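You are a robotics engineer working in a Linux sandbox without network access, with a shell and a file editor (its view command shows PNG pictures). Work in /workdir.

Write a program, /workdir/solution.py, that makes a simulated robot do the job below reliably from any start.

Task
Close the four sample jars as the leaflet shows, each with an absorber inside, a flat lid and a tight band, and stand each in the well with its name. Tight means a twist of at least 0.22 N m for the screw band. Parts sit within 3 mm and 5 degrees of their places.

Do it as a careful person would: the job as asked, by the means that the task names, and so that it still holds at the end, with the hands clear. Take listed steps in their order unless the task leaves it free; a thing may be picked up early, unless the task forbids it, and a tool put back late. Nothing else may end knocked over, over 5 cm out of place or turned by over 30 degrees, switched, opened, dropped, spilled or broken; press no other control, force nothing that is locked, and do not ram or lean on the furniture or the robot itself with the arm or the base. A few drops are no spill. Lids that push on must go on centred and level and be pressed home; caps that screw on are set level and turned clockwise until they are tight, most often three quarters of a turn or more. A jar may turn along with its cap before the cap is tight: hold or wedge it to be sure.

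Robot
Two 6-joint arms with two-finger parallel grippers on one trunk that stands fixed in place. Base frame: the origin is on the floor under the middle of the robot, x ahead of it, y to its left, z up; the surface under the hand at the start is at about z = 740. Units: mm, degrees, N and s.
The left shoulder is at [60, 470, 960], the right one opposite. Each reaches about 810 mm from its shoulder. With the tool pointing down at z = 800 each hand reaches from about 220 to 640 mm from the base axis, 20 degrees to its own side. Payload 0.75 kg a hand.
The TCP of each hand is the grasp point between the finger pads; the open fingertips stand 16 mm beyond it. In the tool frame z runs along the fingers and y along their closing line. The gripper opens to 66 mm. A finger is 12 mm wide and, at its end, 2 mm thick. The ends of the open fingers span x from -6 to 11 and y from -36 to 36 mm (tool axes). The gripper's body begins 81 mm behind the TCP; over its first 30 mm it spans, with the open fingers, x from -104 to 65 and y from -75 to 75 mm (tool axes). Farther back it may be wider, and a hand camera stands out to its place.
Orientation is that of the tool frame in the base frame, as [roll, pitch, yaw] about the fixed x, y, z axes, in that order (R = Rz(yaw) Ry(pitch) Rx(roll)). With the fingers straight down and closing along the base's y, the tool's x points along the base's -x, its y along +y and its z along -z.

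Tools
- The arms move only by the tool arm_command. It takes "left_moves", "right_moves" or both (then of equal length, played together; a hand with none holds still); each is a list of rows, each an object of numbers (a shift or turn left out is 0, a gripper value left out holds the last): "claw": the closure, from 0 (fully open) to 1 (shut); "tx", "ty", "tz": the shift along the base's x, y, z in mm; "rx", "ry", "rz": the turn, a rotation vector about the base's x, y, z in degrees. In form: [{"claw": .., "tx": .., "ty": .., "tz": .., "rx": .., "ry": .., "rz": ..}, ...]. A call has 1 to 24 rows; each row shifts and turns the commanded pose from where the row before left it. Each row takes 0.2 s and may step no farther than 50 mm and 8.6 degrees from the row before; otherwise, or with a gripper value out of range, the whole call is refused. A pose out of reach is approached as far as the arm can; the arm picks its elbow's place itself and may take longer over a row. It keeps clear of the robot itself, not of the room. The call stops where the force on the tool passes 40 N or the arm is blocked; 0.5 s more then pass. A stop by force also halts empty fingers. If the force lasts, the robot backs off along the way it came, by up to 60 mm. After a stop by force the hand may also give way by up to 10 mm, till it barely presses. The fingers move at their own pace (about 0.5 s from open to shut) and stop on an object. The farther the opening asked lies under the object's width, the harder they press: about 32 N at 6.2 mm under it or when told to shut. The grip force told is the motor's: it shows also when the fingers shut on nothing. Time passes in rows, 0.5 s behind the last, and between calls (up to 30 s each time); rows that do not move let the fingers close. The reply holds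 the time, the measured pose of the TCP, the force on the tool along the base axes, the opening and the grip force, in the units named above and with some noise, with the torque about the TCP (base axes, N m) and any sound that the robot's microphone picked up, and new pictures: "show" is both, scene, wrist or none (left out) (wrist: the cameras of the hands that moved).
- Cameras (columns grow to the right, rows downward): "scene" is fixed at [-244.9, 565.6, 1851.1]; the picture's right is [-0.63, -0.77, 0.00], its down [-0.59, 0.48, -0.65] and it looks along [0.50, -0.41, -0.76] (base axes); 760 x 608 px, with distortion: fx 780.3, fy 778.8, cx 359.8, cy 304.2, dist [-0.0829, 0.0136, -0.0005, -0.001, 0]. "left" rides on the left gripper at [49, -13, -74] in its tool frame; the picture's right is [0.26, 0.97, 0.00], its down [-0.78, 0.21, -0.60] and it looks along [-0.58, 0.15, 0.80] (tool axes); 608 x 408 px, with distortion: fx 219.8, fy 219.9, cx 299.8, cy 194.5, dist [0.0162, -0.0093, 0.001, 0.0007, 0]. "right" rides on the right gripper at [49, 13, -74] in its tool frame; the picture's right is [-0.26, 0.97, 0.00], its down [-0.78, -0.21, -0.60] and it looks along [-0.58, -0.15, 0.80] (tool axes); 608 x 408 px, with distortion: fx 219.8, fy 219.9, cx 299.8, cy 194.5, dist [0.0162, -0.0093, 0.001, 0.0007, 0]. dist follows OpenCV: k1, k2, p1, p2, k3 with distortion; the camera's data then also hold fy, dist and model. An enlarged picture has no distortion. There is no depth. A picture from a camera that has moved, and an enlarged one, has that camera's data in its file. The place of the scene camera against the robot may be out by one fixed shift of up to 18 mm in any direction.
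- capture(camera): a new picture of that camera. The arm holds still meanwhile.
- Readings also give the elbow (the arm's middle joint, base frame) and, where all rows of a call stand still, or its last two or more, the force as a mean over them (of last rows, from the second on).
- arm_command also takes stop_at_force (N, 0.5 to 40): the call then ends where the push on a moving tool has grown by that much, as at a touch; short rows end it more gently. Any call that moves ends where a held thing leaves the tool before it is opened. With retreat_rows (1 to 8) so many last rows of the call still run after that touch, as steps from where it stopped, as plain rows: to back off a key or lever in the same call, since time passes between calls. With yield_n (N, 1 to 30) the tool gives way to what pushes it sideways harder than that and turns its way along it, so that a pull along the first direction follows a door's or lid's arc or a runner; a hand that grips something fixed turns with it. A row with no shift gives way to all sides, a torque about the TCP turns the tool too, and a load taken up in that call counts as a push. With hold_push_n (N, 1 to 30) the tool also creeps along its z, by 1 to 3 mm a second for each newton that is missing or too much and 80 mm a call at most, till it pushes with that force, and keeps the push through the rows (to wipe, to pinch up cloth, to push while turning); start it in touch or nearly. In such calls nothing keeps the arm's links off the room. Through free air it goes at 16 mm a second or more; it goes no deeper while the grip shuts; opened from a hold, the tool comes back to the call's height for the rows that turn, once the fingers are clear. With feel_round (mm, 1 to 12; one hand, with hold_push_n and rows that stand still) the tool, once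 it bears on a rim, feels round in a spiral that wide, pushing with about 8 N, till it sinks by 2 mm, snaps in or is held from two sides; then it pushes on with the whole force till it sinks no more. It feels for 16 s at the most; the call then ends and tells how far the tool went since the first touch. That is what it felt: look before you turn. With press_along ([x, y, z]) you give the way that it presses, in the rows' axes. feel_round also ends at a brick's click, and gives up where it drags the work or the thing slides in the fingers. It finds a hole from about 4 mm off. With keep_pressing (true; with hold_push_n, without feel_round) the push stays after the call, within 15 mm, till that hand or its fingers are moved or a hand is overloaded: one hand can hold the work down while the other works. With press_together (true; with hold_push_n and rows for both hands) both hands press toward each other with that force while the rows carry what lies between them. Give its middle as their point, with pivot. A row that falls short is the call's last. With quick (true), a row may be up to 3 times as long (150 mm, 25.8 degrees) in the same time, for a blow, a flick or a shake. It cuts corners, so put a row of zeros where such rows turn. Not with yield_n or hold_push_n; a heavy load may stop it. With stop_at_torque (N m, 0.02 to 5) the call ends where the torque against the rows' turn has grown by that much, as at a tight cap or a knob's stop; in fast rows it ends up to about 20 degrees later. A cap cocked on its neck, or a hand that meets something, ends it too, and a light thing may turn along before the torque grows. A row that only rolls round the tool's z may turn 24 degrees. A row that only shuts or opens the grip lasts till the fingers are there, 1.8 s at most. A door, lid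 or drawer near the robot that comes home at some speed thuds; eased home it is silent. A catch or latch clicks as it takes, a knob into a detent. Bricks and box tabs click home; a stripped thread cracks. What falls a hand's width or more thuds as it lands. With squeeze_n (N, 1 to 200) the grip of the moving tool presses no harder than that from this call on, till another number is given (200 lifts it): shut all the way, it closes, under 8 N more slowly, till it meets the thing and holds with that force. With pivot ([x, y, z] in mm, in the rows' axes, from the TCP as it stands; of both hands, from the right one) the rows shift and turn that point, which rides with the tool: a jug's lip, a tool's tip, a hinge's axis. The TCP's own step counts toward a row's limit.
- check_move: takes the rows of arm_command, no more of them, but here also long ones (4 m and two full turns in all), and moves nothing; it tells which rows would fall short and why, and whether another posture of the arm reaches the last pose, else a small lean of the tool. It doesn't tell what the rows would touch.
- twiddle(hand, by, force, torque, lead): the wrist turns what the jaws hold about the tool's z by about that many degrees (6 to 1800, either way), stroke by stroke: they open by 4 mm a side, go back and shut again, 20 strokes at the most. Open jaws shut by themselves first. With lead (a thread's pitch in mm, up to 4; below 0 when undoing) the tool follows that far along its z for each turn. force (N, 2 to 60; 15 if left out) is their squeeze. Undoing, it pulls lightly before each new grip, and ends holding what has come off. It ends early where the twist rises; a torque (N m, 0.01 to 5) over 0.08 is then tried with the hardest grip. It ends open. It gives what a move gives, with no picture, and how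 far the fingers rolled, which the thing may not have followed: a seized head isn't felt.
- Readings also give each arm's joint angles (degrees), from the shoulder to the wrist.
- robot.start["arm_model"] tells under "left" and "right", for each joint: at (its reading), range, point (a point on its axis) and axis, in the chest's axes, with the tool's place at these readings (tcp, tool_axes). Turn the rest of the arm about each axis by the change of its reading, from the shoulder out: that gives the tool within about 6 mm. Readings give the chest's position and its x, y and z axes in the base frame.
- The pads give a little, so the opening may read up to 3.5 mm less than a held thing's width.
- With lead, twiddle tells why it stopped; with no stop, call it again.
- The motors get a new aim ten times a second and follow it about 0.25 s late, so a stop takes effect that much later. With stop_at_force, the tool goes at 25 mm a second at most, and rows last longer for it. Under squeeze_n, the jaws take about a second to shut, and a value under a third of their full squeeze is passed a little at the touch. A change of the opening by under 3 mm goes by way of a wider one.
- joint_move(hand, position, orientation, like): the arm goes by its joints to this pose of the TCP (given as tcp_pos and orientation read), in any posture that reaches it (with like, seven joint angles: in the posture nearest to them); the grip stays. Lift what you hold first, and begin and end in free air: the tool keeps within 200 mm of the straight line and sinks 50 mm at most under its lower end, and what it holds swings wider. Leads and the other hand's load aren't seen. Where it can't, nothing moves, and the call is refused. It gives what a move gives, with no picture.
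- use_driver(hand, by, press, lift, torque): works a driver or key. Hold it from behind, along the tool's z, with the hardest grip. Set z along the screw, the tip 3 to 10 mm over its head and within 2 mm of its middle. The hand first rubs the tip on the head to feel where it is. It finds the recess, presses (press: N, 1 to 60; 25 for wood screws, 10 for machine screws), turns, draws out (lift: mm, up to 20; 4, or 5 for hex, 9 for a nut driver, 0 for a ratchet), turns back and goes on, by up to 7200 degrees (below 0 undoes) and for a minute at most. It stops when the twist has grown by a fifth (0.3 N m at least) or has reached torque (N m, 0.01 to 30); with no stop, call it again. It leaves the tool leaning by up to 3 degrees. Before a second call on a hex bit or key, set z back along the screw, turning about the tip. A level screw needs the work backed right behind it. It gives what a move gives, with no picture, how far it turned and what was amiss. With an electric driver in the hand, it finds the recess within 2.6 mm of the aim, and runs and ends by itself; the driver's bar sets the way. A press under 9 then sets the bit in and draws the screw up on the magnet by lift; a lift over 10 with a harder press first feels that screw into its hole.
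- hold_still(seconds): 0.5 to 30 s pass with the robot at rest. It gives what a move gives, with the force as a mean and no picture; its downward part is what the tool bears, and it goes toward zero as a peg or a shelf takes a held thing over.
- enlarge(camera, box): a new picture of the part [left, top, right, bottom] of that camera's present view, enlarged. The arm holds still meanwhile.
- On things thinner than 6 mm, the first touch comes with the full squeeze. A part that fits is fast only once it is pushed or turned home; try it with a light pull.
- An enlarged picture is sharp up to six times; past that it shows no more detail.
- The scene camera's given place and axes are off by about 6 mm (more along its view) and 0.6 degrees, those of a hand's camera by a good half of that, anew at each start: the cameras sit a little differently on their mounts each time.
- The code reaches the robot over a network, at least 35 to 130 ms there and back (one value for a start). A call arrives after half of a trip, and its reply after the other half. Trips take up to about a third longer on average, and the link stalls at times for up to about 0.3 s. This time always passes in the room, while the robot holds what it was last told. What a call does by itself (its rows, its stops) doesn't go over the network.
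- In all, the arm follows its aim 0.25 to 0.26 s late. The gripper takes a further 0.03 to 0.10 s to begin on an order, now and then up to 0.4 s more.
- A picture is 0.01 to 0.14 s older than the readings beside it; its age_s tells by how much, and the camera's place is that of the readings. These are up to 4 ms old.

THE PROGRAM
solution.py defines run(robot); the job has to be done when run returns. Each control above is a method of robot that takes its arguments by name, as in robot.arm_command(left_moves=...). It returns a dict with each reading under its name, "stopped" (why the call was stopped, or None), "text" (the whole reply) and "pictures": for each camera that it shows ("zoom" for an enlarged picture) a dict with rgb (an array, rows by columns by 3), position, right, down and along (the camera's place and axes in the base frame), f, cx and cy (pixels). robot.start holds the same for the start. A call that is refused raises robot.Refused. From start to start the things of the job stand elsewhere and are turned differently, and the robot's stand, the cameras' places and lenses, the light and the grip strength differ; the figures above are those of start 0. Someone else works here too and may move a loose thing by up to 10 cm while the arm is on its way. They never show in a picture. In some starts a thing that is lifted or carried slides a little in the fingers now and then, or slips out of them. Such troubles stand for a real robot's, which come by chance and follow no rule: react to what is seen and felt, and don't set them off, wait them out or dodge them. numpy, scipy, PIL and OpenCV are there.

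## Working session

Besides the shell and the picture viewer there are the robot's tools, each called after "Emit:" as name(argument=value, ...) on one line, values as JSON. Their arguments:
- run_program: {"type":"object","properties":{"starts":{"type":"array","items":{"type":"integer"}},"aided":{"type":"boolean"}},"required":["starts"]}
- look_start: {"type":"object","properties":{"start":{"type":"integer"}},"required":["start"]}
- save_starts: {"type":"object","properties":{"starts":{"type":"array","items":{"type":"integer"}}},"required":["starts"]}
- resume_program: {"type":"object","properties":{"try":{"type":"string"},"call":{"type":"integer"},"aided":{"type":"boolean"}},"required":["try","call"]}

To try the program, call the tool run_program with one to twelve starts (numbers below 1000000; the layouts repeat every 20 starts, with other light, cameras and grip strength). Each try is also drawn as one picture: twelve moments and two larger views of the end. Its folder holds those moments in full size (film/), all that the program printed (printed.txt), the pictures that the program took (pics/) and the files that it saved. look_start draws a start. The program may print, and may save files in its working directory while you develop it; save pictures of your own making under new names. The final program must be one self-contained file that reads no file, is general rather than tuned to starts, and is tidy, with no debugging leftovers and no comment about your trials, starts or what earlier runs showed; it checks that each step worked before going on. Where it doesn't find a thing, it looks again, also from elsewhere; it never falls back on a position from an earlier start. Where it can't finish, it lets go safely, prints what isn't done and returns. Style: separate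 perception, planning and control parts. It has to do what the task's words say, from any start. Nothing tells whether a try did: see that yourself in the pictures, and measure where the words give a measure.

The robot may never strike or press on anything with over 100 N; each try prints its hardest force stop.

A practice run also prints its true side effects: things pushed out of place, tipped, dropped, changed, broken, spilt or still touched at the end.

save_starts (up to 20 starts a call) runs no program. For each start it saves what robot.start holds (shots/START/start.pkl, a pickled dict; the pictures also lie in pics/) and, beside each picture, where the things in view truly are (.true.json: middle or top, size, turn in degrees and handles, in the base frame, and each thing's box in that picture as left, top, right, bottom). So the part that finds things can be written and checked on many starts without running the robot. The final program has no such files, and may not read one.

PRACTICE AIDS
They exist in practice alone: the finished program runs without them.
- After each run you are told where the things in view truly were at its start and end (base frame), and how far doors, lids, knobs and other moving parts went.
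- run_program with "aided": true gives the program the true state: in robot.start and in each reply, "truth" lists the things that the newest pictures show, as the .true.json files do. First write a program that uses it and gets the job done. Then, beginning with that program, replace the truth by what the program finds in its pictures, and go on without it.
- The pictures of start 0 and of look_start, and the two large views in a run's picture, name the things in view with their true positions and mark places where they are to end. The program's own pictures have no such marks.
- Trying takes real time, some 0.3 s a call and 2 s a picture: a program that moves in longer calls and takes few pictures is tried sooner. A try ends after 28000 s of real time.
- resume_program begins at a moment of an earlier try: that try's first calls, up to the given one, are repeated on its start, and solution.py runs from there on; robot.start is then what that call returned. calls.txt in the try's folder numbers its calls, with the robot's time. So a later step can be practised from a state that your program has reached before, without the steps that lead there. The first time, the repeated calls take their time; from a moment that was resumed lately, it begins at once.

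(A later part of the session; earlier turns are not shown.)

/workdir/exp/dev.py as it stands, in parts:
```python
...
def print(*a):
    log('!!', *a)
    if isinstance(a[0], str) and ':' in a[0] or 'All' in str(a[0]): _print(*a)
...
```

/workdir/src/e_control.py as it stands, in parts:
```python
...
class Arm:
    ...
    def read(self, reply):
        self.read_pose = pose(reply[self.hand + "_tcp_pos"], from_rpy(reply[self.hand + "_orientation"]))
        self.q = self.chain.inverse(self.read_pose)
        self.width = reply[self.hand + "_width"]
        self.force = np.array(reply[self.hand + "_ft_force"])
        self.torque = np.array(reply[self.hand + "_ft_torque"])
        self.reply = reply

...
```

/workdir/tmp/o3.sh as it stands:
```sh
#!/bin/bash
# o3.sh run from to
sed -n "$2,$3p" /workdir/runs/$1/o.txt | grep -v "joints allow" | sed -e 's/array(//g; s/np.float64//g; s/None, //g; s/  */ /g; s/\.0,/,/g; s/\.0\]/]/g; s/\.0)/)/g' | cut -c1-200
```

View /workdir/tmp/a.png

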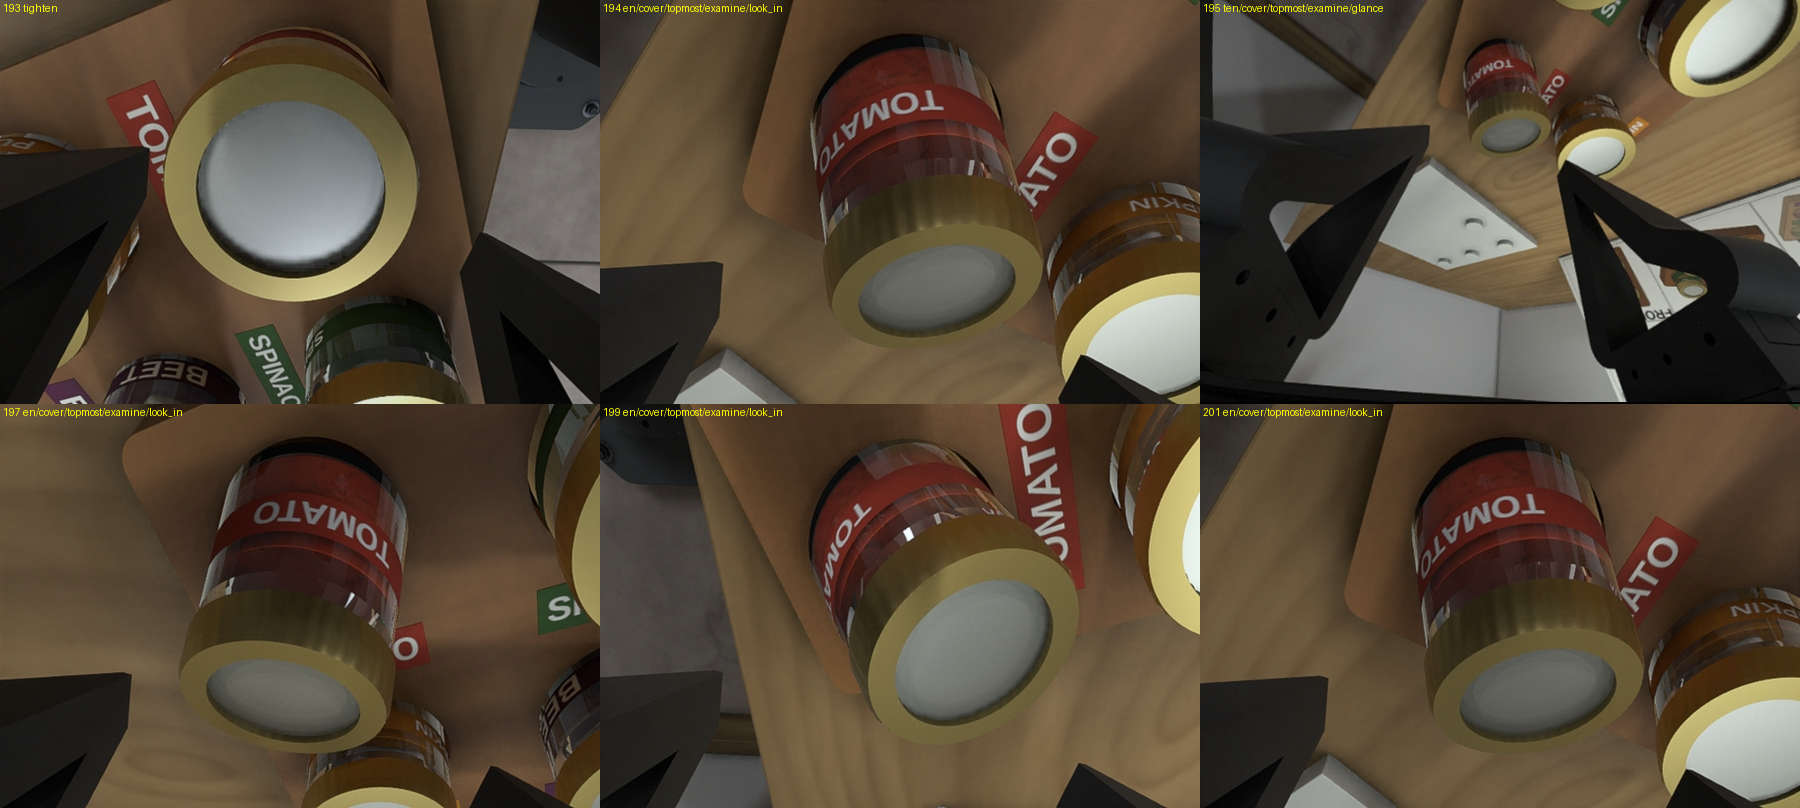

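```bash
cd /workdir; tmp/o3.sh 040_start137 158 312 | grep -v "  trim"| head -120
```

```text
===== stand_jar ['spinach'] call 142 real 314 cpu 40
pic 36 t=295 call=144 stand_jar/choose/survey
pic 37 t=298 call=146 stand_jar/choose/survey
pic 38 t=301 call=148 stand_jar/choose/survey
pic 39 t=304 call=150 stand_jar/choose/survey
pic 40 t=307 call=152 stand_jar/choose/survey
 refit ('band', [324.7, 122.5, 761.4]), 'tilt', 18, 'q', 0.63) moved [ 2.9 0.9 -0.6] TRUE ([338, -85, 757], -56, 21)
 refit ('band', [413.3, 36.4, 764. ]), 'tilt', 20.9, 'q', 0.7) moved [-0.3 0.2 0.5] TRUE ([338, -85, 757], -56, 21)
 refit ('band', [328.5, 30.8, 762.4]), 'tilt', 16.7, 'q', 0.64) moved [ 0.4 -0.1 -0.7] TRUE ([338, -85, 757], -56, 21)
 refit ('band', [410.6, 129.6, 763.4]), 'tilt', 15.6, 'q', 0.66) moved [ 0.4 0.2 -0.7] TRUE ([338, -85, 757], -56, 21)
 refit ('band', [ 351.5, -144.5, 763.3]), 'tilt', 20.4, 'q', 0.6) moved [-0.1 0.4 0.5] TRUE ([353, -146, 762], 11, 0)
 refit None moved None TRUE ([338, -85, 757], -56, 21)
 refit None moved None TRUE ([338, -85, 757], -56, 21)
 refit ('band', [678.9, 434.2, 760.6]), 'tilt', 13.5, 'q', 0.71) moved [ 0.3 -0.3 -0.4] TRUE ([338, -85, 757], -56, 21)
 refit ('band', [537.4, 314.3, 766. ]), 'tilt', 18.7, 'q', 0.67) moved [0. 0.2 1. ] TRUE ([338, -85, 757], -56, 21)
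 refit None moved None TRUE ([338, -85, 757], -56, 21)
 refit None moved None TRUE ([338, -85, 757], -56, 21)
 refit None moved None TRUE ([338, -85, 757], -56, 21)
 refit None moved None TRUE ([338, -85, 757], -56, 21)
 refit ('band', [467.3, 456.2, 773.4]), 'tilt', 20.6, 'q', 0.73) moved [-1.2 -0.6 4.1] TRUE ([338, -85, 757], -56, 21)
 refit None moved None TRUE ([338, -85, 757], -56, 21)
 refit ('band', [689.1, 434.3, 760.7]), 'tilt', 28.4, 'q', 0.64) moved [ 0.9 0.6 -1. ] TRUE ([338, -85, 757], -56, 21)
 refit None moved None TRUE ([338, -85, 757], -56, 21)
 refit None moved None TRUE ([338, -85, 757], -56, 21)
 refit None moved None TRUE ([338, -85, 757], -56, 21)
 refit ('band', [465.3, 455.1, 760.7]), 'tilt', 20.4, 'q', 0.61) moved [ 0.9 0.3 -1.4] TRUE ([338, -85, 757], -56, 21)
 refit None moved None TRUE ([338, -85, 757], -56, 21)
 refit None moved None TRUE ([338, -85, 757], -56, 21)
 refit None moved None TRUE ([338, -85, 757], -56, 21)
 refit ('band', [494.7, 461. , 760.1]), 'tilt', 18.9, 'q', 0.68) moved [ 0.8 -0.1 -1.6] TRUE ([338, -85, 757], -56, 21)
survey 
 ('band', [ 332.9, -269.8, 767.9]), 'tilt', 0, 'q', 0.96) 
 ('band', [ 488.1, -388.7, 753.7]), 'tilt', 0, 'q', 0.95) 
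 ('band', [ 356., -140., 769.]), 'tilt', 0, 'q', 0.96) 
 ('band', [338.9, -81.4, 762.9]), 'tilt', 24.7, 'q', 0.95) 
 ('jar', 'tomato', [539.6, 329. , 781. ]), 'tilt', 0, 'q', 0.87) 
 ('jar', 'beet', [452. , 292. , 789.3]), 'tilt', 0, 'q', 0.97) 
 ('jar', 'spinach', [662.9, 431.6, 781. ]), 'tilt', 0, 'q', 0.41) 
 ('jar', 'pumpkin', [464.5, 451.1, 781. ]), 'tilt', 0, 'q', 0.74) 
 ('lid', [ 452.7, -130. , 766.6]), 'tilt', 0, 'q', 1) 
 ('lid', [ 541.5, -121.3, 766.4]), 'tilt', 0.1, 'q', 1) 
 ('lid', [ 560.2, -297.3, 767. ]), 'tilt', 0, 'q', 1) 
 ('lid', [ 551.3, -208.2, 766.8]), 'tilt', 0, 'q', 1) 
 ('lid', [557.1, 365.2, 769.1]), 'tilt', 0, 'q', 0.72) 
 ('sachet', [617.4, 296.2, 768. ]), 'tilt', 0, 'q', 0.8) 
 ('sachet', [616.6, 352.7, 768. ]), 'tilt', 0, 'q', 0.8) 
 ('sachet', [585.1, 356.9, 768. ]), 'tilt', 0, 'q', 0.8) 
 ('sachet', [540.2, 388.6, 768. ]), 'tilt', 0, 'q', 0.8) 
 ('sachet', [610.7, 410.6, 768. ]), 'tilt', 0, 'q', 0.8) 
 ('sachet', [640. , 432.1, 768. ]), 'tilt', 0, 'q', 0.8) 
 ('sachet', [610.1, 465.2, 768. ]), 'tilt', 0, 'q', 0.8) 
 ('sachet', [ 539.6, -307.2, 768. ]), 'tilt', 0, 'q', 0.8) 
 ('sachet', [ 531.7, -221.9, 768. ]), 'tilt', 0, 'q', 0.8)
pic 41 t=321 call=154 stand_jar/choose/inspect
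 refit ('jar', 'spinach', [673.8, 435.9, 777.9]), 'tilt', 23.8, 'q', 0.81) moved [ 0. -0. -0.1] TRUE ([678, 423, 777], -81, 24)
 refit ('jar', 'spinach', [673.8, 436. , 777.9]), 'tilt', 23.8, 'q', 0.8) moved [4.7 0.2 2.5] TRUE ([678, 423, 777], -81, 24)
 near ('jar', 'spinach', [673.8, 435.9, 777.9]), 'tilt', 23.8, 'q', 0.81) TRUE ([678, 423, 777], -81, 24)
 grip 66.0 -> 65.8 at [689.24 437.51 820.38] lean 16 F [-27.7 2.7 0.6] q [ 5. 56. 46. -2. 59. 1.]
pic 42 t=327 call=158 stand_jar/choose/shift_aside/pick
 refit ('jar', 'spinach', [672.4, 436.1, 780. ]), 'tilt', 23.4, 'q', 0.81) moved [-1.4 0.1 2.2] TRUE ([678, 423, 777], -81, 24)
 slid to [ 0.1 0. -0.2] ['pick', 'approach']
 trim [ 0.03 -0.32 -0.05] F [ 9.3 0.1 -2.9]
 grip 0.0 -> 54.8 at [674.24 435.51 792.18] lean 16 F [ 7.1 -0.8 0.3] q [ 5. 54. 56. -2. 51. 2.]
 held ('jar', 'spinach', [517.3, 563.2, 794.2]), 'tilt', 0.4, 'q', 0.81) in tool [ 5.21 0. 11.13] w 54.8
 slid to [ 1. -0.4 0.6] ['put_aside', 'approach']
 trim [-0.32 -0.08 0.01] F [ 5.5 -1.3 -0.6]
 RELEASE left jar [515.78, 563.88, 775.3] tilt 0.5 TRUE ([527, 553, 771], 24, 1) None None
 grip 63.8 -> 63.9 at [516.41 560.93 787.1 ] lean 39 F [ 6.6 -1.3 -1.7] q [ 5. 45. 84. -40. 68. 126.]
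pic 43 t=371 call=179 stand_jar/choose/inspect
 near ('jar', 'spinach', [517.5, 563.9, 773.6]), 'tilt', 0.2, 'q', 0.97) TRUE ([528, 554, 769], 25, 0)
pic 44 t=374 call=182 stand_jar/pick
 refit ('jar', 'spinach', [517.9, 563.8, 773.4]), 'tilt', 0.2, 'q', 0.96) moved [ 0.4 -0. -0.1] TRUE ([528, 554, 769], 25, 0)
 slid to [ 0.5 -0.4 -0.2] ['pick', 'approach']
 trim [ 0.82 -0.28 0.47] F [8.8 1.9 2.1]
 grip 0.0 -> 54.9 at [521.99 564.44 785.39] lean 0 F [-1.4 0.2 0.9] q [-10. 37. 90. -1. 50. 1.]
pic 45 t=394 call=192 stand_jar/bring_over/check_hold
 refit ('jar', 'spinach', [417.4, 36.3, 816.8]), 'tilt', 1.1, 'q', 0.96) moved [-0.5 0. -0. ] TRUE ([419, 31, 812], -36, 0)
 held ('jar', 'spinach', [417.4, 36.3, 816.8]), 'tilt', 1.1, 'q', 0.96) in tool [ 4.64 -0.38 11.96] w 54.9
pic 46 t=396 call=194 stand_jar/insert/check_hold
 refit ('jar', 'spinach', [417.8, 35.6, 810.5]), 'tilt', 0.9, 'q', 0.99) moved [-0.4 0.2 0.3] TRUE ([419, 30, 805], -35, 1)
 held ('jar', 'spinach', [417.8, 35.6, 810.5]), 'tilt', 0.9, 'q', 0.99) in tool [ 5.03 -0.53 11.65] w 54.9
pic 47 t=396 call=195 stand_jar/insert/glance
 holder ([362.1, 80.5, 766.2]), -85.9, 116, (0.91)) TRUE ([364, 75, 753], -86, 0)
 trim [ 0.28 -0.34 1.05] F [ 9.2 -13.4 -4.9]
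 trim [0.18 0.21 1.63] F [-11.5 15.9 -0.4]
 trim [ 0.19 -0.09 0. ] F [-0.4 1.7 2. ]
 trim [ 1.11 -1.01 -0.12] F [ 0.4 -1.1 2. ]
 sink False [ 1.57 -1.36 8.65]
 text 208 the left tool went since the first touch: [-2.9, 2.2, -4.9]
 FEEL [421.15 34.84 806.58]
pic 48 t=447 call=212 stand_jar/insert/check_hold
 refit ('jar', 'spinach', [421.7, 36.5, 806.2]), 'tilt', 2.2, 'q', 0.6) moved [ 3.2 -2.3 0.3] TRUE ([420, 33, 803], -35, 15)
 refit ('jar', 'spinach', [418.2, 39.5, 807.5]), 'tilt', 14.1, 'q', 0.95) moved [-0. 0.2 0.1] TRUE ([420, 33, 803], -35, 15)
 held ('jar', 'spinach', [418.2, 39.5, 807.5]), 'tilt', 14.1, 'q', 0.95) in tool [ 5.65 -0.23 10.01] w 54.9
pic 49 t=447 call=213 stand_jar/insert/glance
 holder ([361.9, 80.5, 765.8]), -86, 118, (0.92)) TRUE ([364, 75, 753], -86, 0)
 trim [ 0.53 -1.19 -2.79] F [ 0.3 -1.2 1.6]
 trim [-0.1 -0.1 0.15] F [-16.2 19.8 0. ]
 trim [-0.05 -0.24 0. ] F [-11.1 13.4 0.9]
 trim [ 0.3 0.01 -2.4 ] F [ 6.3 -8.1 2.4]
 trim [0.04 0.26 0. ] F [-11.2 13.7 1.2]
 trim [0.2 0.01 0. ] F [-6.9 9.7 2.4]
 trim [ 0.4 -0.08 0. ] F [-7.6 9. 3.5]
 trim [-1.07 0.03 -2.52] F [ 1.2 -0.8 2.3]
 sink True [-1.07 0.13 -2.28]
 text 233 stopped in row 6 (left hand): the force on the tool passed its limit at 40 N (the readings are from after the stop); the commanded pose is now the measured one
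!! Setback: the left arm stopped: stopped in row 6 (left hand): the force on the tool passed its limit at 40 N (the readings are from after the stop); the commanded pose is now the measured one.
pic 50 t=493 call=238 recover/put_aside/bring_over/check_hold
 refit ('jar', 'spinach', [518.4, 196.8, 795. ]), 'tilt', 1, 'q', 0.89) moved [ 0.1 0.8 -0.4] TRUE ([522, 188, 791], 40, 2)
 held ('jar', 'spinach', [518.4, 196.8, 795. ]), 'tilt', 1, 'q', 0.89) in tool [ 5.08 0.45 10.26] w 54.9
 slid to [-1.8 0.8 4.4] ['put_aside', 'approach']
 trim [-0.95 -0.49 -0.33] F [ 6.8 -3.4 -2.3]
 RELEASE left jar [515.02, 195.53, 774.99] tilt 0.2 TRUE ([519, 187, 771], 40, 1) None None
 grip 63.9 -> 63.6 at [521.21 198.74 782.4 ] lean 13 F [15. -9.1 -1.4] q [28. 54. 57. 10. 73. 50.]
pic 51 t=516 call=249 stand_jar/topmost/examine/look_in
pic 52 t=516 call=250 stand_jar/topmost/examine/glance
 holder ([360.9, 82. , 766. ]), -85.8, 207, (1)) TRUE ([363, 77, 753], -86, 0)
pic 53 t=519 call=252 stand_jar/topmost/examine/look_at_holder
 holder ([360.7, 80.7, 766.6]), -85.8, 426, (0.94)) TRUE ([363, 77, 753], -86, 0)
pic 54 t=522 call=254 stand_jar/topmost/examine/look_in
```

```bash
cd /workdir; tmp/o3.sh 040_start124 621 662 | grep -v "  trim"; grep -h "slid to.*tighten" runs/040_*/o.txt | awk '{print $3,$4,$5,$6}' | tr -d '[]' | awk '{printf "%s %s %s | ", $1,$2,$3} END {print ""}' | fold -w 200
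```

```text
===== add_band ['spinach'] call 761 real 982 cpu 68
pic 160 t=1269 call=763 add_band/cover/topmost/examine/look_in
pic 161 t=1269 call=764 add_band/cover/topmost/examine/glance
 holder ([362.8, 83.5, 767.2]), -83.6, 190, (0.88)) TRUE ([363, 79, 753], -84, 0)
 seated ('lid', [419.8, 44.1, 809.6]), 'tilt', 0.1, 'q', 0.94) TRUE ([419, 38, 807], -44, 0)
pic 162 t=1273 call=766 add_band/cover/choose/inspect
 near ('band', [ 445.7, -281.1, 767.9]), 'tilt', 0, 'q', 0.97) TRUE ([442, -286, 762], 157, 0)
pic 163 t=1279 call=769 add_band/cover/lay_on/pick
 refit ('band', [ 445.2, -282.2, 768.6]), 'tilt', 0.2, 'q', 0.89) moved [-0.5 -1. 0.7] TRUE ([442, -286, 762], 157, 0)
 slid to [-0.2 0.4 0.6] ['straddle', 'approach']
 trim [0.26 0.38 0.99] F [2.3 2.5 0.9]
 trim [0.26 0.38 0. ] F [2.3 2.5 0.9]
 trim [ 0.47 -0.54 0. ] F [-3.2 -2. 4.1]
 trim [ 0.56 -0.42 -0.01] F [-0.9 -1.5 4.4]
 trim [ 0.18 0.04 -1.6 ] F [-3.3 -2.1 3.3]
 trim [-0.34 -0.26 0. ] F [-4.8 -2.3 4.4]
 trim [ 0.66 0.35 -0.62] F [-1.7 0.2 3.3]
 sink True [ 0.66 0.04 -0.05]
 trim [ 0.66 0.04 -0.05] F [-2.5 -3. 3.1]
 grip 0.0 -> 57.5 at [ 445.81 -282.25 776.92] lean 16 F [ 0. -1.1 4.1] q [ 33. 29. 109. -27. 37. 77.]
pic 164 t=1308 call=787 add_band/cover/lay_on/examine/look_in
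pic 165 t=1308 call=788 add_band/cover/lay_on/examine/glance
 holder ([362.8, 83.2, 767.1]), -83.5, 127, (0.91)) TRUE ([363, 79, 753], -84, 0)
 seated ('lid', [419.6, 43.5, 812.7]), 'tilt', 6.7, 'q', 0.92) TRUE ([419, 38, 807], -44, 0)
!! Setback: the spinach jar is not ready for its band.
pic 166 t=1317 call=792 recover/put_aside/bring_over/check_hold
 refit ('band', [ 339.9, -105.9, 790.5]), 'tilt', 0.2, 'q', 0.98) moved [-0.3 0.4 -0.1] TRUE ([339, -112, 783], -83, 0)
 held ('band', [ 339.9, -105.9, 790.5]), 'tilt', 0.2, 'q', 0.98) in tool [2.52 0.29 8.1 ] w 57.5
 slid to [-1.4 0.6 1.8] ['put_aside', 'approach']
 trim [-0.2 0.13 0.67] F [4. 6.3 1.5]
 RELEASE right band [339.83, -107.82, 770.67] tilt 0.4 TRUE ([339, -114, 763], -83, 0) ([331, 29, 807], -69, 0) [8, -143, -44]
 grip 66.0 -> 66.2 at [ 340.16 -108. 778.84] lean 16 F [4.5 4.1 1.7] q [ 48. 31. 105. 17. 35. -62.]
pic 167 t=1331 call=801 add_band/cover/topmost/examine/look_in
pic 168 t=1331 call=802 add_band/cover/topmost/examine/glance
 holder ([362.7, 83.7, 767. ]), -83.6, 168, (0.8)) TRUE ([363, 79, 753], -84, 0)
 seated ('lid', [419.8, 44.4, 809. ]), 'tilt', 0.7, 'q', 0.95) TRUE ([419, 38, 807], -44, 0)
pic 169 t=1335 call=804 add_band/cover/choose/inspect
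 near ('band', [ 340.6, -107.5, 768.6]), 'tilt', 0.1, 'q', 0.96) TRUE ([339, -114, 762], -83, 0)
pic 170 t=1341 call=807 add_band/cover/lay_on/pick
 refit ('band', [ 340.4, -108.1, 769. ]), 'tilt', 0.2, 'q', 0.98) moved [-0.1 -0.6 0.4] TRUE ([339, -114, 762], -83, 0)
 slid to [-0. 0.6 -0. ] ['straddle', 'approach']
 trim [0.17 0.39 1.91] F [0.9 2.6 0.9]
1.5 -0.7 -1.9 | 0.3 1.2 -1.8 | 0.7 -0.1 -0.7 | 1.8 0.1 -0.4 | -1.1 0.9 -0.8 | 0.7 -1.1 -2.1 | 0.3 -0.2 -0.8 | -0.5 -1.1 -0.8 | 0.6 -0.3 -1.6 | 0.5 -1.3 -2.1 | 1.2 -0.3 -0.8 | 1.4 -0.1 -0.1 | 0.6 -0.3 
-1. | 0.2 -0.4 -0. | -0.1 -1.1 -0.7 | -0.1 -1.6 -0.7 | -0.9 -0.1 0. | 0.4 -1.2 -2.1 | 1.7 -1.5 -2.9 | 2.1 -1.9 -3. | 0.9 -0.4 -2.4 | 0.1 -0. -0.2 | -1.1 0.6 0.8 | 0.3 -0.2 -1.1 | 1. -1.6 -1.2 | 0.7 -1
.5 -1.1 | 0.3 -1.1 -1.9 | 1.1 0.1 -0.3 | 0.4 -0.3 0.2 | 0.6 0.2 0. | 0.4 -1.3 -0.2 | -0.4 -4.3 -5.4 | 0.2 1. -0.4 | 0.8 -1.1 3.5 | -0.7 0.1 1.7 | -0.7 -0.1 0.9 | 0.8 0.2 -0.5 | 1. -0.7 -0.6 | 1.1 -0. 
0.4 | 0.1 -0.4 -0.1 | 0.5 -0.2 1.2 | -0.2 -0.6 -0.8 | -0.4 0.7 1.5 | 4.3 -6.2 -6.5 | 4.9 -5.8 -6.7 | 4.3 -5. -6.7 | 2. -1.3 -2.1 | 0.8 0.1 2.3 | 0.6 -0.4 -1.2 | 0.6 -0.5 -1.1 | 1.3 -0.9 -1.5 | 1.1 -1.
2 -0. | 1.8 -1.3 -0.4 | 1.1 -0.9 -1.5 | 0.3 -0.5 0.3 | 0.7 -0.5 0.5 | 1.6 -0.2 -0.9 | -0. -0.5 -0.1 | 0.8 -1.6 -2.1 | -2.5 -1.1 2.1 | 0.3 -1.3 -0.5 | 1.1 0.2 -0.8 | -0.1 0.3 1. | -0.5 -1.2 0.6 | -0.3 
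1. 1. | 0.3 -1. -0.7 | -0.1 -0.8 -2. | 0.4 0. -0.8 | -0.2 -0.4 -0.4 | -1.3 -0.2 0.5 | -0.4 1. 0.7 | -0.1 -2. -3.9 | 2.6 -2.5 -6.1 | 2.7 -3.6 -5. | -0. -2.3 -1.7 | -0.9 1. -0.1 | 1.1 -2.1 -1. | 0.9 -0.
7 -1.5 | 0.2 -0.8 -0.3 | -0.3 -1.3 0.2 | 0. 0.2 0.1 | 0. -0.1 0.3 | -0.3 -1.4 -1.8 | -0.4 -1.1 -0.1 | 0.6 -0. -0.7 | 1.9 0.1 -1.2 | 0.9 -0.1 -1.8 | -0.9 0.3 1.1 | 0.2 -0.1 -1.9 | 0. -0.1 -0.1 | -0.8 -
0.1 0.6 | -1. 0.1 0.9 | 0.2 -0. -1.2 | 0.3 -0.4 0. | 0.6 0. -1. | -0.2 0.7 1. | 0.3 0.3 0.3 | 0.5 -2.8 -1.2 | -1.3 0.2 -0.1 | -0.4 -0.1 -0.2 | 2.7 -2.2 -3.1 | -0.7 0.3 1.1 | -2.1 1. 1.2 | 0.3 -1.5 -1.
9 | 1.4 0.6 -4.7 | 0.6 -0.6 -0.2 | 1.7 -2. -1. | -0.4 0.2 0. | 0.4 0.8 0.8 | 0.3 -0.6 0.5 | -0.3 0.4 0.4 | -0.3 0.4 -0.1 | 1.2 -0.8 -0.9 | -0.7 0.3 0.7 | 0.7 0.2 0.2 | 0.1 0.6 0.4 | 0.2 0.1 0.4 | 0.9 
-3.2 -0.1 | 0.6 -0.9 0.2 | -0.3 -0.9 0.7 | 0.4 -1.8 -1.2 | -0.4 -0.1 -0.8 | 1.2 -0.8 -1. | 0.9 0.5 -0.5 | 0.6 -0. -0. | -1.8 -0.9 -0.1 | -0.5 1.3 1.2 | 0.4 0.5 0.5 | 1.1 -0.2 -0. | 1.5 -0.6 -1. | -0.2
 0.1 -0.8 | 0.2 -0.1 -0.7 | -0.5 -1.3 0.3 | 1.5 -1.3 0.9 | -0.6 -1. 1.4 | 0.7 0.2 -0.2 | 0.3 -0.2 -1.2 | -0.3 -0.7 -0. | 1.3 1.8 -0.5 | -0.6 0.5 0.5 | 0.9 0.2 -0.5 | 1.8 -0.2 0.6 | -1.4 -0.5 0.2 | -0.
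1 -1.2 -0.6 | 1.6 -0.8 0.4 | 1.2 0.7 1.5 | -0.5 -0.2 4.1 | -0.1 2.2 2.2 | 0.1 2. 2.5 | 0.2 -0.6 0.4 | 0.1 -0.2 0.6 | -0.1 -0.1 0. | -1.4 0.1 0.8 | -0.1 -0.1 -0.8 | 0.2 -0.6 -0.5 | 0.5 -0.2 0.2 | 0.1 0
. -0.2 | -0.7 0.9 1.1 | -0.5 0. -0.2 | 0.4 -0.3 0. | -0.1 0.1 0.3 | 0.3 -1.7 -0.3 | -0.4 -0.7 -0.7 | 0.5 0.1 0.9 | 0.6 0.5 -0. | 1. -0.7 -0.1 | -0.6 -0.4 1.9 | -0. -0.3 1.3 | 0.8 -0.6 0.1 | -0.1 -1.4 
0.3 | -0.4 -1.1 0. | -0.4 0.2 -0.5 | -0.4 0.4 -0.6 | -1.4 0.7 2.5 | 1.4 -2.4 4.6 | 1.5 -1. 4.7 | 0.2 -1.1 1.1 | -0. -1.2 -0.4 | 0.8 0.5 -0.7 | -0.7 0.7 1.9 | 0.2 -0.7 0.2 | -1.2 1.1 2.2 | -0.8 -0. 0. 
| -0.2 0.4 0.6 | 1. -0.7 -1. | 0.3 -0.9 -0.5 | -1. -1. 0.7 | 0. 0.5 0.9 | 
```

```bash
cd /workdir; cat > tmp/t50.py <<'EOF'
import re,glob,sys,collections,numpy as np
D=collections.defaultdict(list)
for f in sorted(glob.glob(f'/workdir/runs/{sys.argv[1]}_*/o.txt')):
    L=open(f).read().split('\n'); step=None
    for i,l in enumerate(L):
        if l.startswith('====='): step=l.split()[1]
        m=re.match(r"\s+slid to \[(.*?)\] \[(.*)\]",l)
        if m:
            j=i+1
            while j<len(L) and not L[j].strip().startswith('trim'): j+=1
            if j<len(L):
                t=np.array(re.search(r'\[(.*?)\]',L[j])[1].split(),float); s=np.array(m[1].split(),float)
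                D[(step,m[2])].append((np.hypot(*s[:2]),s[2],np.hypot(*t[:2]),t[2],f[-9:-6],i))
for k,v in D.items():
    a=np.array([x[:4] for x in v]); print(k,len(a),'slid lat p50/p95/max',np.percentile(a[:,0],[50,95,100]).round(1),'z',np.percentile(a[:,1],[0,5,95,100]).round(1),'| trim lat',np.percentile(a[:,2],[50,95,100]).round(1),'z',np.percentile(a[:,3],[0,5,95,100]).round(1))
EOF
python tmp/t50.py 040; grep -h "^  holder (" runs/040_*/o.txt | sed 's/.*array(\[//; s/\]).*//' | awk -F, '{print int($3+0.5)}' | sort -n | uniq -c; for s in runs/040_*; do echo $s $(grep -c NUDGE $s/o.txt) $(grep -c lay_anew $s/o.txt) $(grep -c FEEL $s/o.txt) $(grep -c "heard" $s/o.txt) $(tail -1 $s/o.txt); done
```

```text
('fetch_holder', "'pick', 'approach'") 9 slid lat p50/p95/max [1.4 2.  2.1] z [-2.8 -2.3  0.6  1. ] | trim lat [0.7 0.9 0.9] z [-3.7 -2.4  1.5  1.5]
('fetch_holder', "'put_aside', 'approach'") 15 slid lat p50/p95/max [0.9 1.7 1.7] z [-1.2 -1.   1.   1.3] | trim lat [0.8 1.4 1.5] z [-0.7 -0.4  0.9  0.9]
('fetch_holder', "'straddle', 'approach'") 6 slid lat p50/p95/max [1.7 2.  2.1] z [-1.8 -1.5  2.2  2.6] | trim lat [0.6 0.9 0.9] z [-0.9 -0.9  1.7  1.8]
('fetch_holder', "'fetch_holder', 'approach'") 12 slid lat p50/p95/max [1.  1.7 1.8] z [-1.3 -1.3  1.5  1.6] | trim lat [0.6 1.6 1.6] z [-2.5 -2.4  1.4  1.4]
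('stand_jar', "'pick', 'approach'") 51 slid lat p50/p95/max [0.9 2.1 5.1] z [-1.8 -0.7  1.2  4.2] | trim lat [0.7 0.9 1. ] z [-1.  -0.7  1.8  2. ]
('add_sachet', "'pick', 'approach'") 48 slid lat p50/p95/max [1.5 3.1 3.4] z [-1.8 -0.9  1.9  2.1] | trim lat [0.5 0.9 1. ] z [-0.5 -0.4  1.2  1.2]
('add_sachet', "'add_sachet', 'approach'") 48 slid lat p50/p95/max [1.9 3.5 4.2] z [-3.4 -1.9  1.9  2.6] | trim lat [0.5 0.8 0.8] z [-2.1 -1.4  1.6  2.4]
('add_lid', "'pick', 'approach'") 48 slid lat p50/p95/max [1.2 2.4 3.1] z [-1.9 -0.7  2.2  2.7] | trim lat [0.5 1.  1.1] z [-0.6 -0.6  0.6  0.7]
('add_lid', "'place', 'approach'") 49 slid lat p50/p95/max [1.1 2.6 4.3] z [-2.4 -1.8  2.2  2.4] | trim lat [0.3 1.3 1.5] z [-3.4 -2.6  1.8  3.9]
('square_lid', "'nudge', 'approach'") 49 slid lat p50/p95/max [1.1 2.3 5.4] z [-2.4 -1.1  2.9  3.7] | trim lat [0.7 1.3 1.4] z [-1.5 -1.3  1.4  1.5]
('add_band', "'straddle', 'approach'") 49 slid lat p50/p95/max [1.4 3.  3.8] z [-3.  -2.1  2.3  3.5] | trim lat [0.6 0.9 1. ] z [-1.9 -1.   1.9  2. ]
('add_band', "'place', 'approach'") 51 slid lat p50/p95/max [1.4 3.4 5.5] z [-3.6 -2.6  3.   5.8] | trim lat [0.3 1.5 3.4] z [-3.8 -3.1  2.5  6.3]
('tighten', "'tighten', 'approach'") 188 slid lat p50/p95/max [1.  2.8 7.6] z [-6.7 -3.   2.   4.7] | trim lat [0.4 1.1 2.3] z [-5.7 -2.   2.1 10.1]
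('tighten', "'straddle', 'approach'") 12 slid lat p50/p95/max [0.7 1.1 1.5] z [-0.9 -0.6  2.   2.2] | trim lat [0.6 0.8 0.8] z [-1.7 -1.6  1.6  1.9]
('tighten', "'place', 'approach'") 1 slid lat p50/p95/max [2.6 2.6 2.6] z [0.3 0.3 0.3 0.3] | trim lat [0. 0. 0.] z [-0.4 -0.4 -0.4 -0.4]
('square_lid', "'pick', 'approach'") 1 slid lat p50/p95/max [3.3 3.3 3.3] z [-2.1 -2.1 -2.1 -2.1] | trim lat [0.8 0.8 0.8] z [-0.2 -0.2 -0.2 -0.2]
('square_lid', "'place', 'approach'") 1 slid lat p50/p95/max [1.2 1.2 1.2] z [1. 1. 1. 1.] | trim lat [0.3 0.3 0.3] z [-0.6 -0.6 -0.6 -0.6]
('add_band', "'put_aside', 'approach'") 1 slid lat p50/p95/max [1.5 1.5 1.5] z [1.8 1.8 1.8 1.8] | trim lat [0.2 0.2 0.2] z [0.7 0.7 0.7 0.7]
('stand_jar', "'put_aside', 'approach'") 3 slid lat p50/p95/max [1.1 1.9 2. ] z [-0.5 -0.4  4.   4.4] | trim lat [0.3 1.  1.1] z [-0.3 -0.3  0.8  0.9]
      1 758
      2 759
      1 760
      6 761
     13 762
     16 763
     15 764
     76 765
    265 766
    235 767
     58 768
      2 769
runs/040_start120 5 5 0 0 end real 1665 cpu 89 calls 1267 pics 226
runs/040_start121 4 0 0 0 end real 1460 cpu 75 calls 1073 pics 202
runs/040_start122 5 0 0 1 end real 1536 cpu 124 calls 1128 pics 239
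runs/040_start123 5 1 0 0 end real 1845 cpu 100 calls 1297 pics 242
runs/040_start124 5 0 0 0 end real 1522 cpu 83 calls 1181 pics 219
runs/040_start125 5 0 0 0 end real 1608 cpu 78 calls 1236 pics 216
runs/040_start126 4 0 0 0 end real 1493 cpu 82 calls 1156 pics 214
runs/040_start131 5 0 1 0 end real 1699 cpu 106 calls 1233 pics 234
runs/040_start132 5 0 0 0 end real 1531 cpu 79 calls 1172 pics 216
runs/040_start134 7 10 0 0 end real 1686 cpu 135 calls 1287 pics 255
runs/040_start137 4 0 1 0 end real 2044 cpu 128 calls 1488 pics 263
runs/040_start138 6 0 0 0 end real 1594 cpu 95 calls 1226 pics 233
```

```bash
cd /workdir; cat src/d_planning.py
```

```text
# ======================================================================== planning

GAZE = (300.0, 100.0)  # the middle of what a hand's camera sees clear of the fingers
GAZE_PAST = (300.0, 58.0)  # the same, clear of a held lid or band as well
OPEN = 66.0
TRANSIT_Z = 838.0  # above everything that stands on the table, bar the leaflet

# How each kind is held: the opening before, the squeeze, the height on the thing that meets which depth of
# the tool and within how much, the openings that show a good hold, and the leans against its axis to choose from.
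Grip = namedtuple("Grip", "opening squeeze height depth tall widths leans")
GRIPS = {"jar": Grip(OPEN, 200, 2.7, 9.0, 2.0, (48.5, 58.5), range(-32, 25, 8)),
         "sachet": Grip(40.0, 10, 1.0, 11.0, 1.2, (20.0, 29.0), range(20, 36, 5)),
         "lid": Grip(OPEN, 10, -1.0, 13.3, 0.6, (47.0, 54.0), range(-38, 41, 6)),
         "band": Grip(OPEN, 25, -4.0, 12.0, 1.0, (55.0, 60.5), range(-38, 41, 6))}
STEEP_LEANS = range(-48, 49, 8)  # for a jar that is only to be set down within easier reach
# A sachet is let go on a slant, so that it falls flat; this is its pose about the point that is aimed.
SLANT = pose(R=rot([0, 35, 0])) @ pose([0, 0, 8])


def hand_points(opening):
    """Points on the outside of the fingers and of the gripper's body, in the tool frame."""
    sections = [(16, -4, 10.5, 2.5), (8, -5.5, 12, 6), (-5, -9.5, 14, 11), (-20, -14, 17, 18), (-40, -20, 23, 45)]
    fingers = [[x, side * (opening / 2 + y), z] for z, front, back, thickness in sections
               for x in np.linspace(front, back, 3) for y in np.linspace(0, thickness, 3) for side in (-1, 1)]
    return np.array(fingers + [[x, y, -81] for x in np.linspace(-104, 65, 7) for y in np.linspace(-75, 75, 7)])


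OPEN_HAND = hand_points(OPEN)


def well(holder, name):
    return apply(holder, [*WELLS[name], 0])


def holder_corners(holder, margin=0.0):
    return apply(holder, [[x * (HOLDER_SIZE[0] / 2 + margin), y * (HOLDER_SIZE[1] / 2 + margin), 0]
                          for x in (-1, 1) for y in (-1, 1)])


class Relief:
    """The height of whatever stands on each spot of the table."""

    def __init__(self, table, holder, things):
        self.table, self.heights = table, table.heights.copy()
        solids = [(thing.hull(), thing.top) for thing in things]
        for corners, top in solids + ([] if holder is None else [(holder_corners(holder), HOLDER_Z)]):
            under = table.hull(corners)
            self.heights[under] = np.maximum(self.heights[under], top)
        self.close, self.wide = (cv2.dilate(self.heights, table.disc(margin)) for margin in (2.1, 8.1))

    def room(self, points, heights=None):
        """How far the lowest of these points is above what lies under or beside it."""
        return (points[:, 2] - (self.wide if heights is None else heights)[self.table.cells(points)]).min()

    def crowding(self, points):
        """A cost for coming near things; infinite for running into them."""
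        room = self.room(points, self.close)
        return np.inf if room < -2 else max(0, 2 - room) + min(max(0, -self.room(points)), 10) / 6


def strain(body, T):
    """How awkward the arm's posture is at T; infinite where it should not go."""
    if not 240 < body.chain.span(T) < 596:
        return np.inf
    q = body.joints(T)
    room = np.minimum(q - body.chain.limits[:, 0], body.chain.limits[:, 1] - q)
    if q[4] < 17 or room.min() < 6 or abs(q[3]) > 100:
        return np.inf
    return (max(0, 55 - q[2]) / 15) ** 2 + (max(0, 40 - q[4]) / 20) ** 2 + (q[3] / 90) ** 2 + (q[5] / 150) ** 2


def cheapest(options):
    """The first of least cost among (cost, choice) pairs."""
    return min(options, key=lambda option: option[0], default=(np.inf, None))


def bearing(body, point):
    return azimuth(point - body.chain.shoulder)


def drawn_in(body, T, span=592.0):
    """T, moved toward the shoulder if its wrist would be farther from it than span."""
    wrist = apply(T, body.chain.wrist_in_tool) - body.chain.shoulder
    excess = norm(wrist[:2]) - math.sqrt(max(span ** 2 - wrist[2] ** 2, 300.0 ** 2))
    return shifted(T, -max(excess, 0) * np.r_[unit(wrist[:2]), 0])


def plan_route(body, relief, start, goal, solid):
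    """Poses over start and goal, and any between, that take the tool's solid points clear of all."""
    def raised(T, floor):
        lift = floor - apply(T, solid)[:, 2].min()
        return drawn_in(body, shifted(T, lift * UP)) if lift > 0 else T

    def shortfall(route):
        joints = [body.joints(T) for T in route]
        points = np.vstack([apply(body.tool(a + f * (b - a)), solid) for a, b in zip(joints, joints[1:])
                            for f in np.linspace(0.1, 0.9, 7)])
        return max(0, TRANSIT_Z - 6 - points[:, 2].min(), 8 - relief.room(points))

    options = []
    for floor in TRANSIT_Z + np.array([0, 20, 45]):
        first, last = raised(start, floor), raised(goal, floor)
        hub = raised(drawn_in(body, body.tool((body.joints(first) + body.joints(last)) / 2), 460.0), floor + 20)
        for route in ([first, last], [first, hub, last]):
            options.append((shortfall(route), route))
            if options[-1][0] == 0:
                return route
    return cheapest(options)[1]


def gazing(body, target, R, distance, pixel=GAZE):
    """The tool pose with axes R whose camera sees target at that pixel and distance."""
    ray = unit(np.r_[(pixel - body.lens.centre) / body.lens.focal, 1])
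    return pose(target - R @ apply(body.mount, ray * distance), R)


def plan_view(body, relief, target, distance, lean, heading, held=None):
    """A tool pose for a clear look at target, as near this lean and heading as the arm likes."""
    options, solid = [], np.vstack([OPEN_HAND] + ([held.hull()] if held else []))
    for turn in range(-90, 91, 30):
        for more in range(-24, 41, 8):
            T = gazing(body, target, tool_axes(heading + turn, lean + more), distance, GAZE_PAST if held else GAZE)
            sight = target + np.outer([45, 60, 75, 90], unit(apply(T, body.mount[:3, 3]) - target))
            if relief.room(apply(T, solid)) > 10:
                options.append(((more / 10) ** 2 + (turn / 70) ** 2 + 4 * (relief.room(sight) < 0) + strain(body, T), T))
    return cheapest(options)


def calibration_views(body, holder, count):
    """Views of the holder with the joints set as differently as may be."""
    found = []
    for distance in (230, 300):
        for turn in (-70, -35, 0, 35, 70):
            for lean in (-10, 10, 30, 50):
                for side in (-25, 0, 25):
                    R = rot_z(bearing(body, holder)) @ rot([side, 0, 0]) @ tool_axes(0, lean) @ rot_z(turn)
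                    T = gazing(body, holder, R, distance)
                    points = apply(T, OPEN_HAND)
                    if points[:, 2].min() > 870 and points[:, 0].max() < holder[0] + 160 and strain(body, T) < 2.5:
                        found.append((body.joints(T) * [2, 1, 1, 0.7, 1, 0.5], T))
    chosen = [min(found, key=lambda f: strain(body, f[1]))]
    while len(chosen) < count:
        chosen.append(max(found, key=lambda f: min(norm(f[0] - c[0]) for c in chosen)))
    route = [chosen.pop(0)]
    while chosen:
        route.append(chosen.pop(int(np.argmin([norm(c[0] - route[-1][0]) for c in chosen]))))
    return [T for _, T in route]


def grasp_pose(thing, heading, lean):
    grip, R = GRIPS[thing.kind], thing.pose[:3, :3] @ tool_axes(heading, lean)
    return pose(apply(thing.pose, [0, 0, grip.height]) - R @ [PAD_X, 0, grip.depth], R)


def hover_height(thing):
    """How far a grasp must be drawn back for the fingertips to be well clear of the thing."""
    return 18.0 + thing.above - GRIPS[thing.kind].height


def carried_frame(held):
    """The frame, in the tool's, that is to be level over the goal when a held thing is let go."""
    return held.pose @ inv(SLANT) if held.kind == "sachet" else held.pose


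def levelled(T, held, goal):
    """The tool pose near T that has the held thing level at goal."""
    frame = carried_frame(held)
    R = rot_between((T @ frame)[:3, 2], UP) @ T[:3, :3]
    return pose(goal - R @ frame[:3, 3], R)


def plan_release(body, relief, held, goal):
    """The best tool pose in which to let a held thing go at goal."""
    hand, options = hand_points(GRIPS[held.kind].opening), []
    for spin in range(0, 360, 15):
        T = pose(goal, rot_z(spin)) @ inv(carried_frame(held))
        cost = strain(body, T) if body.chain.span(shifted(T, 25 * UP)) < 596 else np.inf
        if np.isfinite(cost):
            options.append((cost + relief.crowding(apply(T, hand)), T))
    return cheapest(options)


def can_leave(body, T, back):
    """Whether the hand can draw back from T and rise on to where it travels."""
    return np.isfinite(strain(body, shifted(T, back)) + strain(body, drawn_in(body, shifted(T, back + 50 * UP), 570.0)))


def plan_grasp(body, relief, thing, goal, steep=False):
    """The best grasp of a thing from which it can be let go at goal."""
    grip, hand, best = GRIPS[thing.kind], hand_points(GRIPS[thing.kind].opening), (np.inf, None)
    back, sideways = hover_height(thing) * thing.axis, 0.3 if thing.tilt > 14 else 0.05
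    for lean in sorted(STEEP_LEANS if steep and thing.kind == "jar" else grip.leans, key=abs):
        later = 0 if thing.kind == "sachet" else (lean / 30) ** 2 + max(0, -8 - lean) / 12
        if later < best[0]:
            later += plan_release(body, relief, thing.at(inv(grasp_pose(thing, 180, lean)) @ thing.pose), goal)[0]
        for heading in ([180] if thing.kind == "sachet" else range(0, 360, 15)) if later < best[0] else []:
            T = grasp_pose(thing, heading, lean)
            points = apply(T, hand)
            cost = later + relief.crowding(np.vstack([points, points + back / 2, points + back])) + (T[2, 1] / sideways) ** 2
            if cost < best[0] and cost + strain(body, T) < best[0] and can_leave(body, T, back):
                best = cost + strain(body, T), T
    return best


def upright_over(body, point, spin):
    """The tool pose at point with the fingers straight down, turned by spin from the arm's own heading."""
    return pose(point, tool_axes(bearing(body, point) + spin))


def plan_nudge(body, thing, seat):
    """How to stand the open fingers round a lid or band that lies off its seat, and the way that it should go.

    Gives the upright tool pose, with the closing line along that way; None if the thing lies too far off:
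    a lid then hangs in the jar's mouth, a band round its neck."""
    downhill = 30 if thing.kind == "lid" else -30  # a lid must go toward its low side, a band toward its high side
    way = unit((seat - thing.position + downhill * thing.axis) * [1, 1, 0])
    reach = np.r_[(thing.hull() - seat) @ way, -LID_PROFILE[0][0], LID_PROFILE[0][0]]
    if np.ptp(reach) > OPEN - 3 or thing.tilt > 20 or (thing.kind == "lid" and thing.apart(seat) > 4.5):
        return None, way
    tips = thing.position[2] - thing.radius * np.sin(np.radians(thing.tilt)) - 7.0
    centre = np.r_[(seat + way * (reach.min() + reach.max()) / 2)[:2], min(tips, seat[2] - 7.0) + TIP_Z]
    return upright_over(body, centre, (azimuth(way) - bearing(body, centre)) % 180 - 90), way


def corridor(table, holder, place, margin):
    """The cells that the holder sweeps on its way to place."""
    return table.hull(np.vstack([holder_corners(holder, margin), holder_corners(place, margin)]))


def in_the_way(table, holder, place, things):
    """The things that the holder would meet, or that would be hard to grasp beside it afterwards."""
    swept = corridor(table, holder, place, 0.0) | corridor(table, shifted(holder, 0.3 * (place - holder)[:3, 3]), place, 16.0)
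    return [thing for thing in things if thing.kind != "sachet" and swept[table.cells(thing.hull())].any()]


def reach_cost(bodies, holder):
    """How hard it is for the left hand to stand upright over each well, and the right to lean over it."""
    left, right = (max(norm((well(holder, name) - bodies[hand].chain.shoulder)[:2]) for name in WELLS) for hand in HANDS)
    return np.inf if left > 582 or right > 715 else (max(0, left - 550) / 14) ** 2 + (max(0, right - 675) / 18) ** 2


def plan_working_place(bodies, table, holder, things):
    """Where the holder should stand for both hands to reach its wells."""
    options = [(reach_cost(bodies, holder), holder)]
    for x in range(340, 451, 10):
        for y in range(20, 131, 10):
            place = pose((x, y, holder[2, 3]), holder[:3, :3])
            cost = reach_cost(bodies, place) + 1 + norm((place - holder)[:2, 3]) / 100 + (max(0, 385 - x) / 20) ** 2
            if cost < cheapest(options)[0]:
                cost += 0.03 * (corridor(table, holder, place, 7.0) & table.boards).sum()
                options.append((cost + 0.4 * len(in_the_way(table, holder, place, things)), place))
    return cheapest(options)[1]


def plan_drag(body, relief, holder, shift):
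    """A grasp of the wood between two wells by which to draw the holder along."""
    hand, options = hand_points(52.0), []
    for pair in (("tomato", "spinach"), ("pumpkin", "beet"), ("tomato", "pumpkin"), ("spinach", "beet")):
        a, b = (well(holder, name) for name in pair)
        middle = (a + b) / 2 - 2 * UP
        askew = angle_between(middle - holder[:3, 3], shift)
        for heading in azimuth(a - b) + np.array([-90, 90]):
            for lean in range(0, 31, 10):
                R = tool_axes(heading, lean)
                T = pose(middle - R @ [PAD_X, 0, 9], R)
                cost = sum(strain(body, shifted(T, way)) for way in (30 * UP, shift)) / 2
                cost += sum(relief.crowding(apply(shifted(T, f * shift), hand)) for f in (0, 0.5, 1))
                options.append((cost + (askew / 60) ** 2 + (lean / 30) ** 2, T))
    return cheapest(options)


def plan_push(body, relief, holder, home):
    """Where to set both open fingertips against a side of the holder, and how to move them, to bring it nearer home."""
    way, options = (home - holder)[:3, 3] * [1, 1, 0], []
    for axis in (0, 1):
        inward = holder[:3, axis] * np.sign(holder[:3, axis] @ way)
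        along = rot_z(np.clip(angle_about(UP, inward, way), -18, 18)) @ inward
        shift = along * min(along @ way, 80.0)
        touch = holder[:3, 3] - along * (HOLDER_SIZE[axis] / 2 + 4.5) / (along @ inward) - 9 * UP
        for lean in range(0, 31, 5):
            R = tool_axes(azimuth(inward), lean)
            T = pose(touch - 10 * inward - R @ [0, 0, TIP_Z], R)
            end = shifted(T, 10 * inward + shift)
            cost = strain(body, T) + strain(body, end) + relief.crowding(apply(T, OPEN_HAND)) + ((lean - 12) / 12) ** 2
            options.append((cost + norm(way - shift) / 5, (T, end)))
    return cheapest(options)


def plan_parking(body, relief, thing, barred=None):
    """A free, flat spot in easy reach, as the point where the thing's origin will be."""
    table, options = relief.table, []
    highest = cv2.dilate(relief.heights, np.ones((51, 51)))
    allowed = True if barred is None else cv2.dilate(barred.astype(np.uint8), np.ones((45, 45))) == 0
    for surface, z in ((table.wood, TABLE_Z), (table.boards, BOARD_Z)):
        flat = cv2.blur(surface.astype(np.float32), (39, 39)) > 0.97
        free = flat & (highest <= z + 0.1) & allowed
        for x, y in table.xy[::8, ::8][free[::8, ::8]]:
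            reach = norm((x, y) - body.chain.shoulder[:2])
            if 300 < reach < 540:
                spot = np.array([x, y, z + thing.below])
                options.append((thing.apart(spot) / 200 + ((reach - 450) / 80) ** 2, spot))
    return cheapest(options)
```

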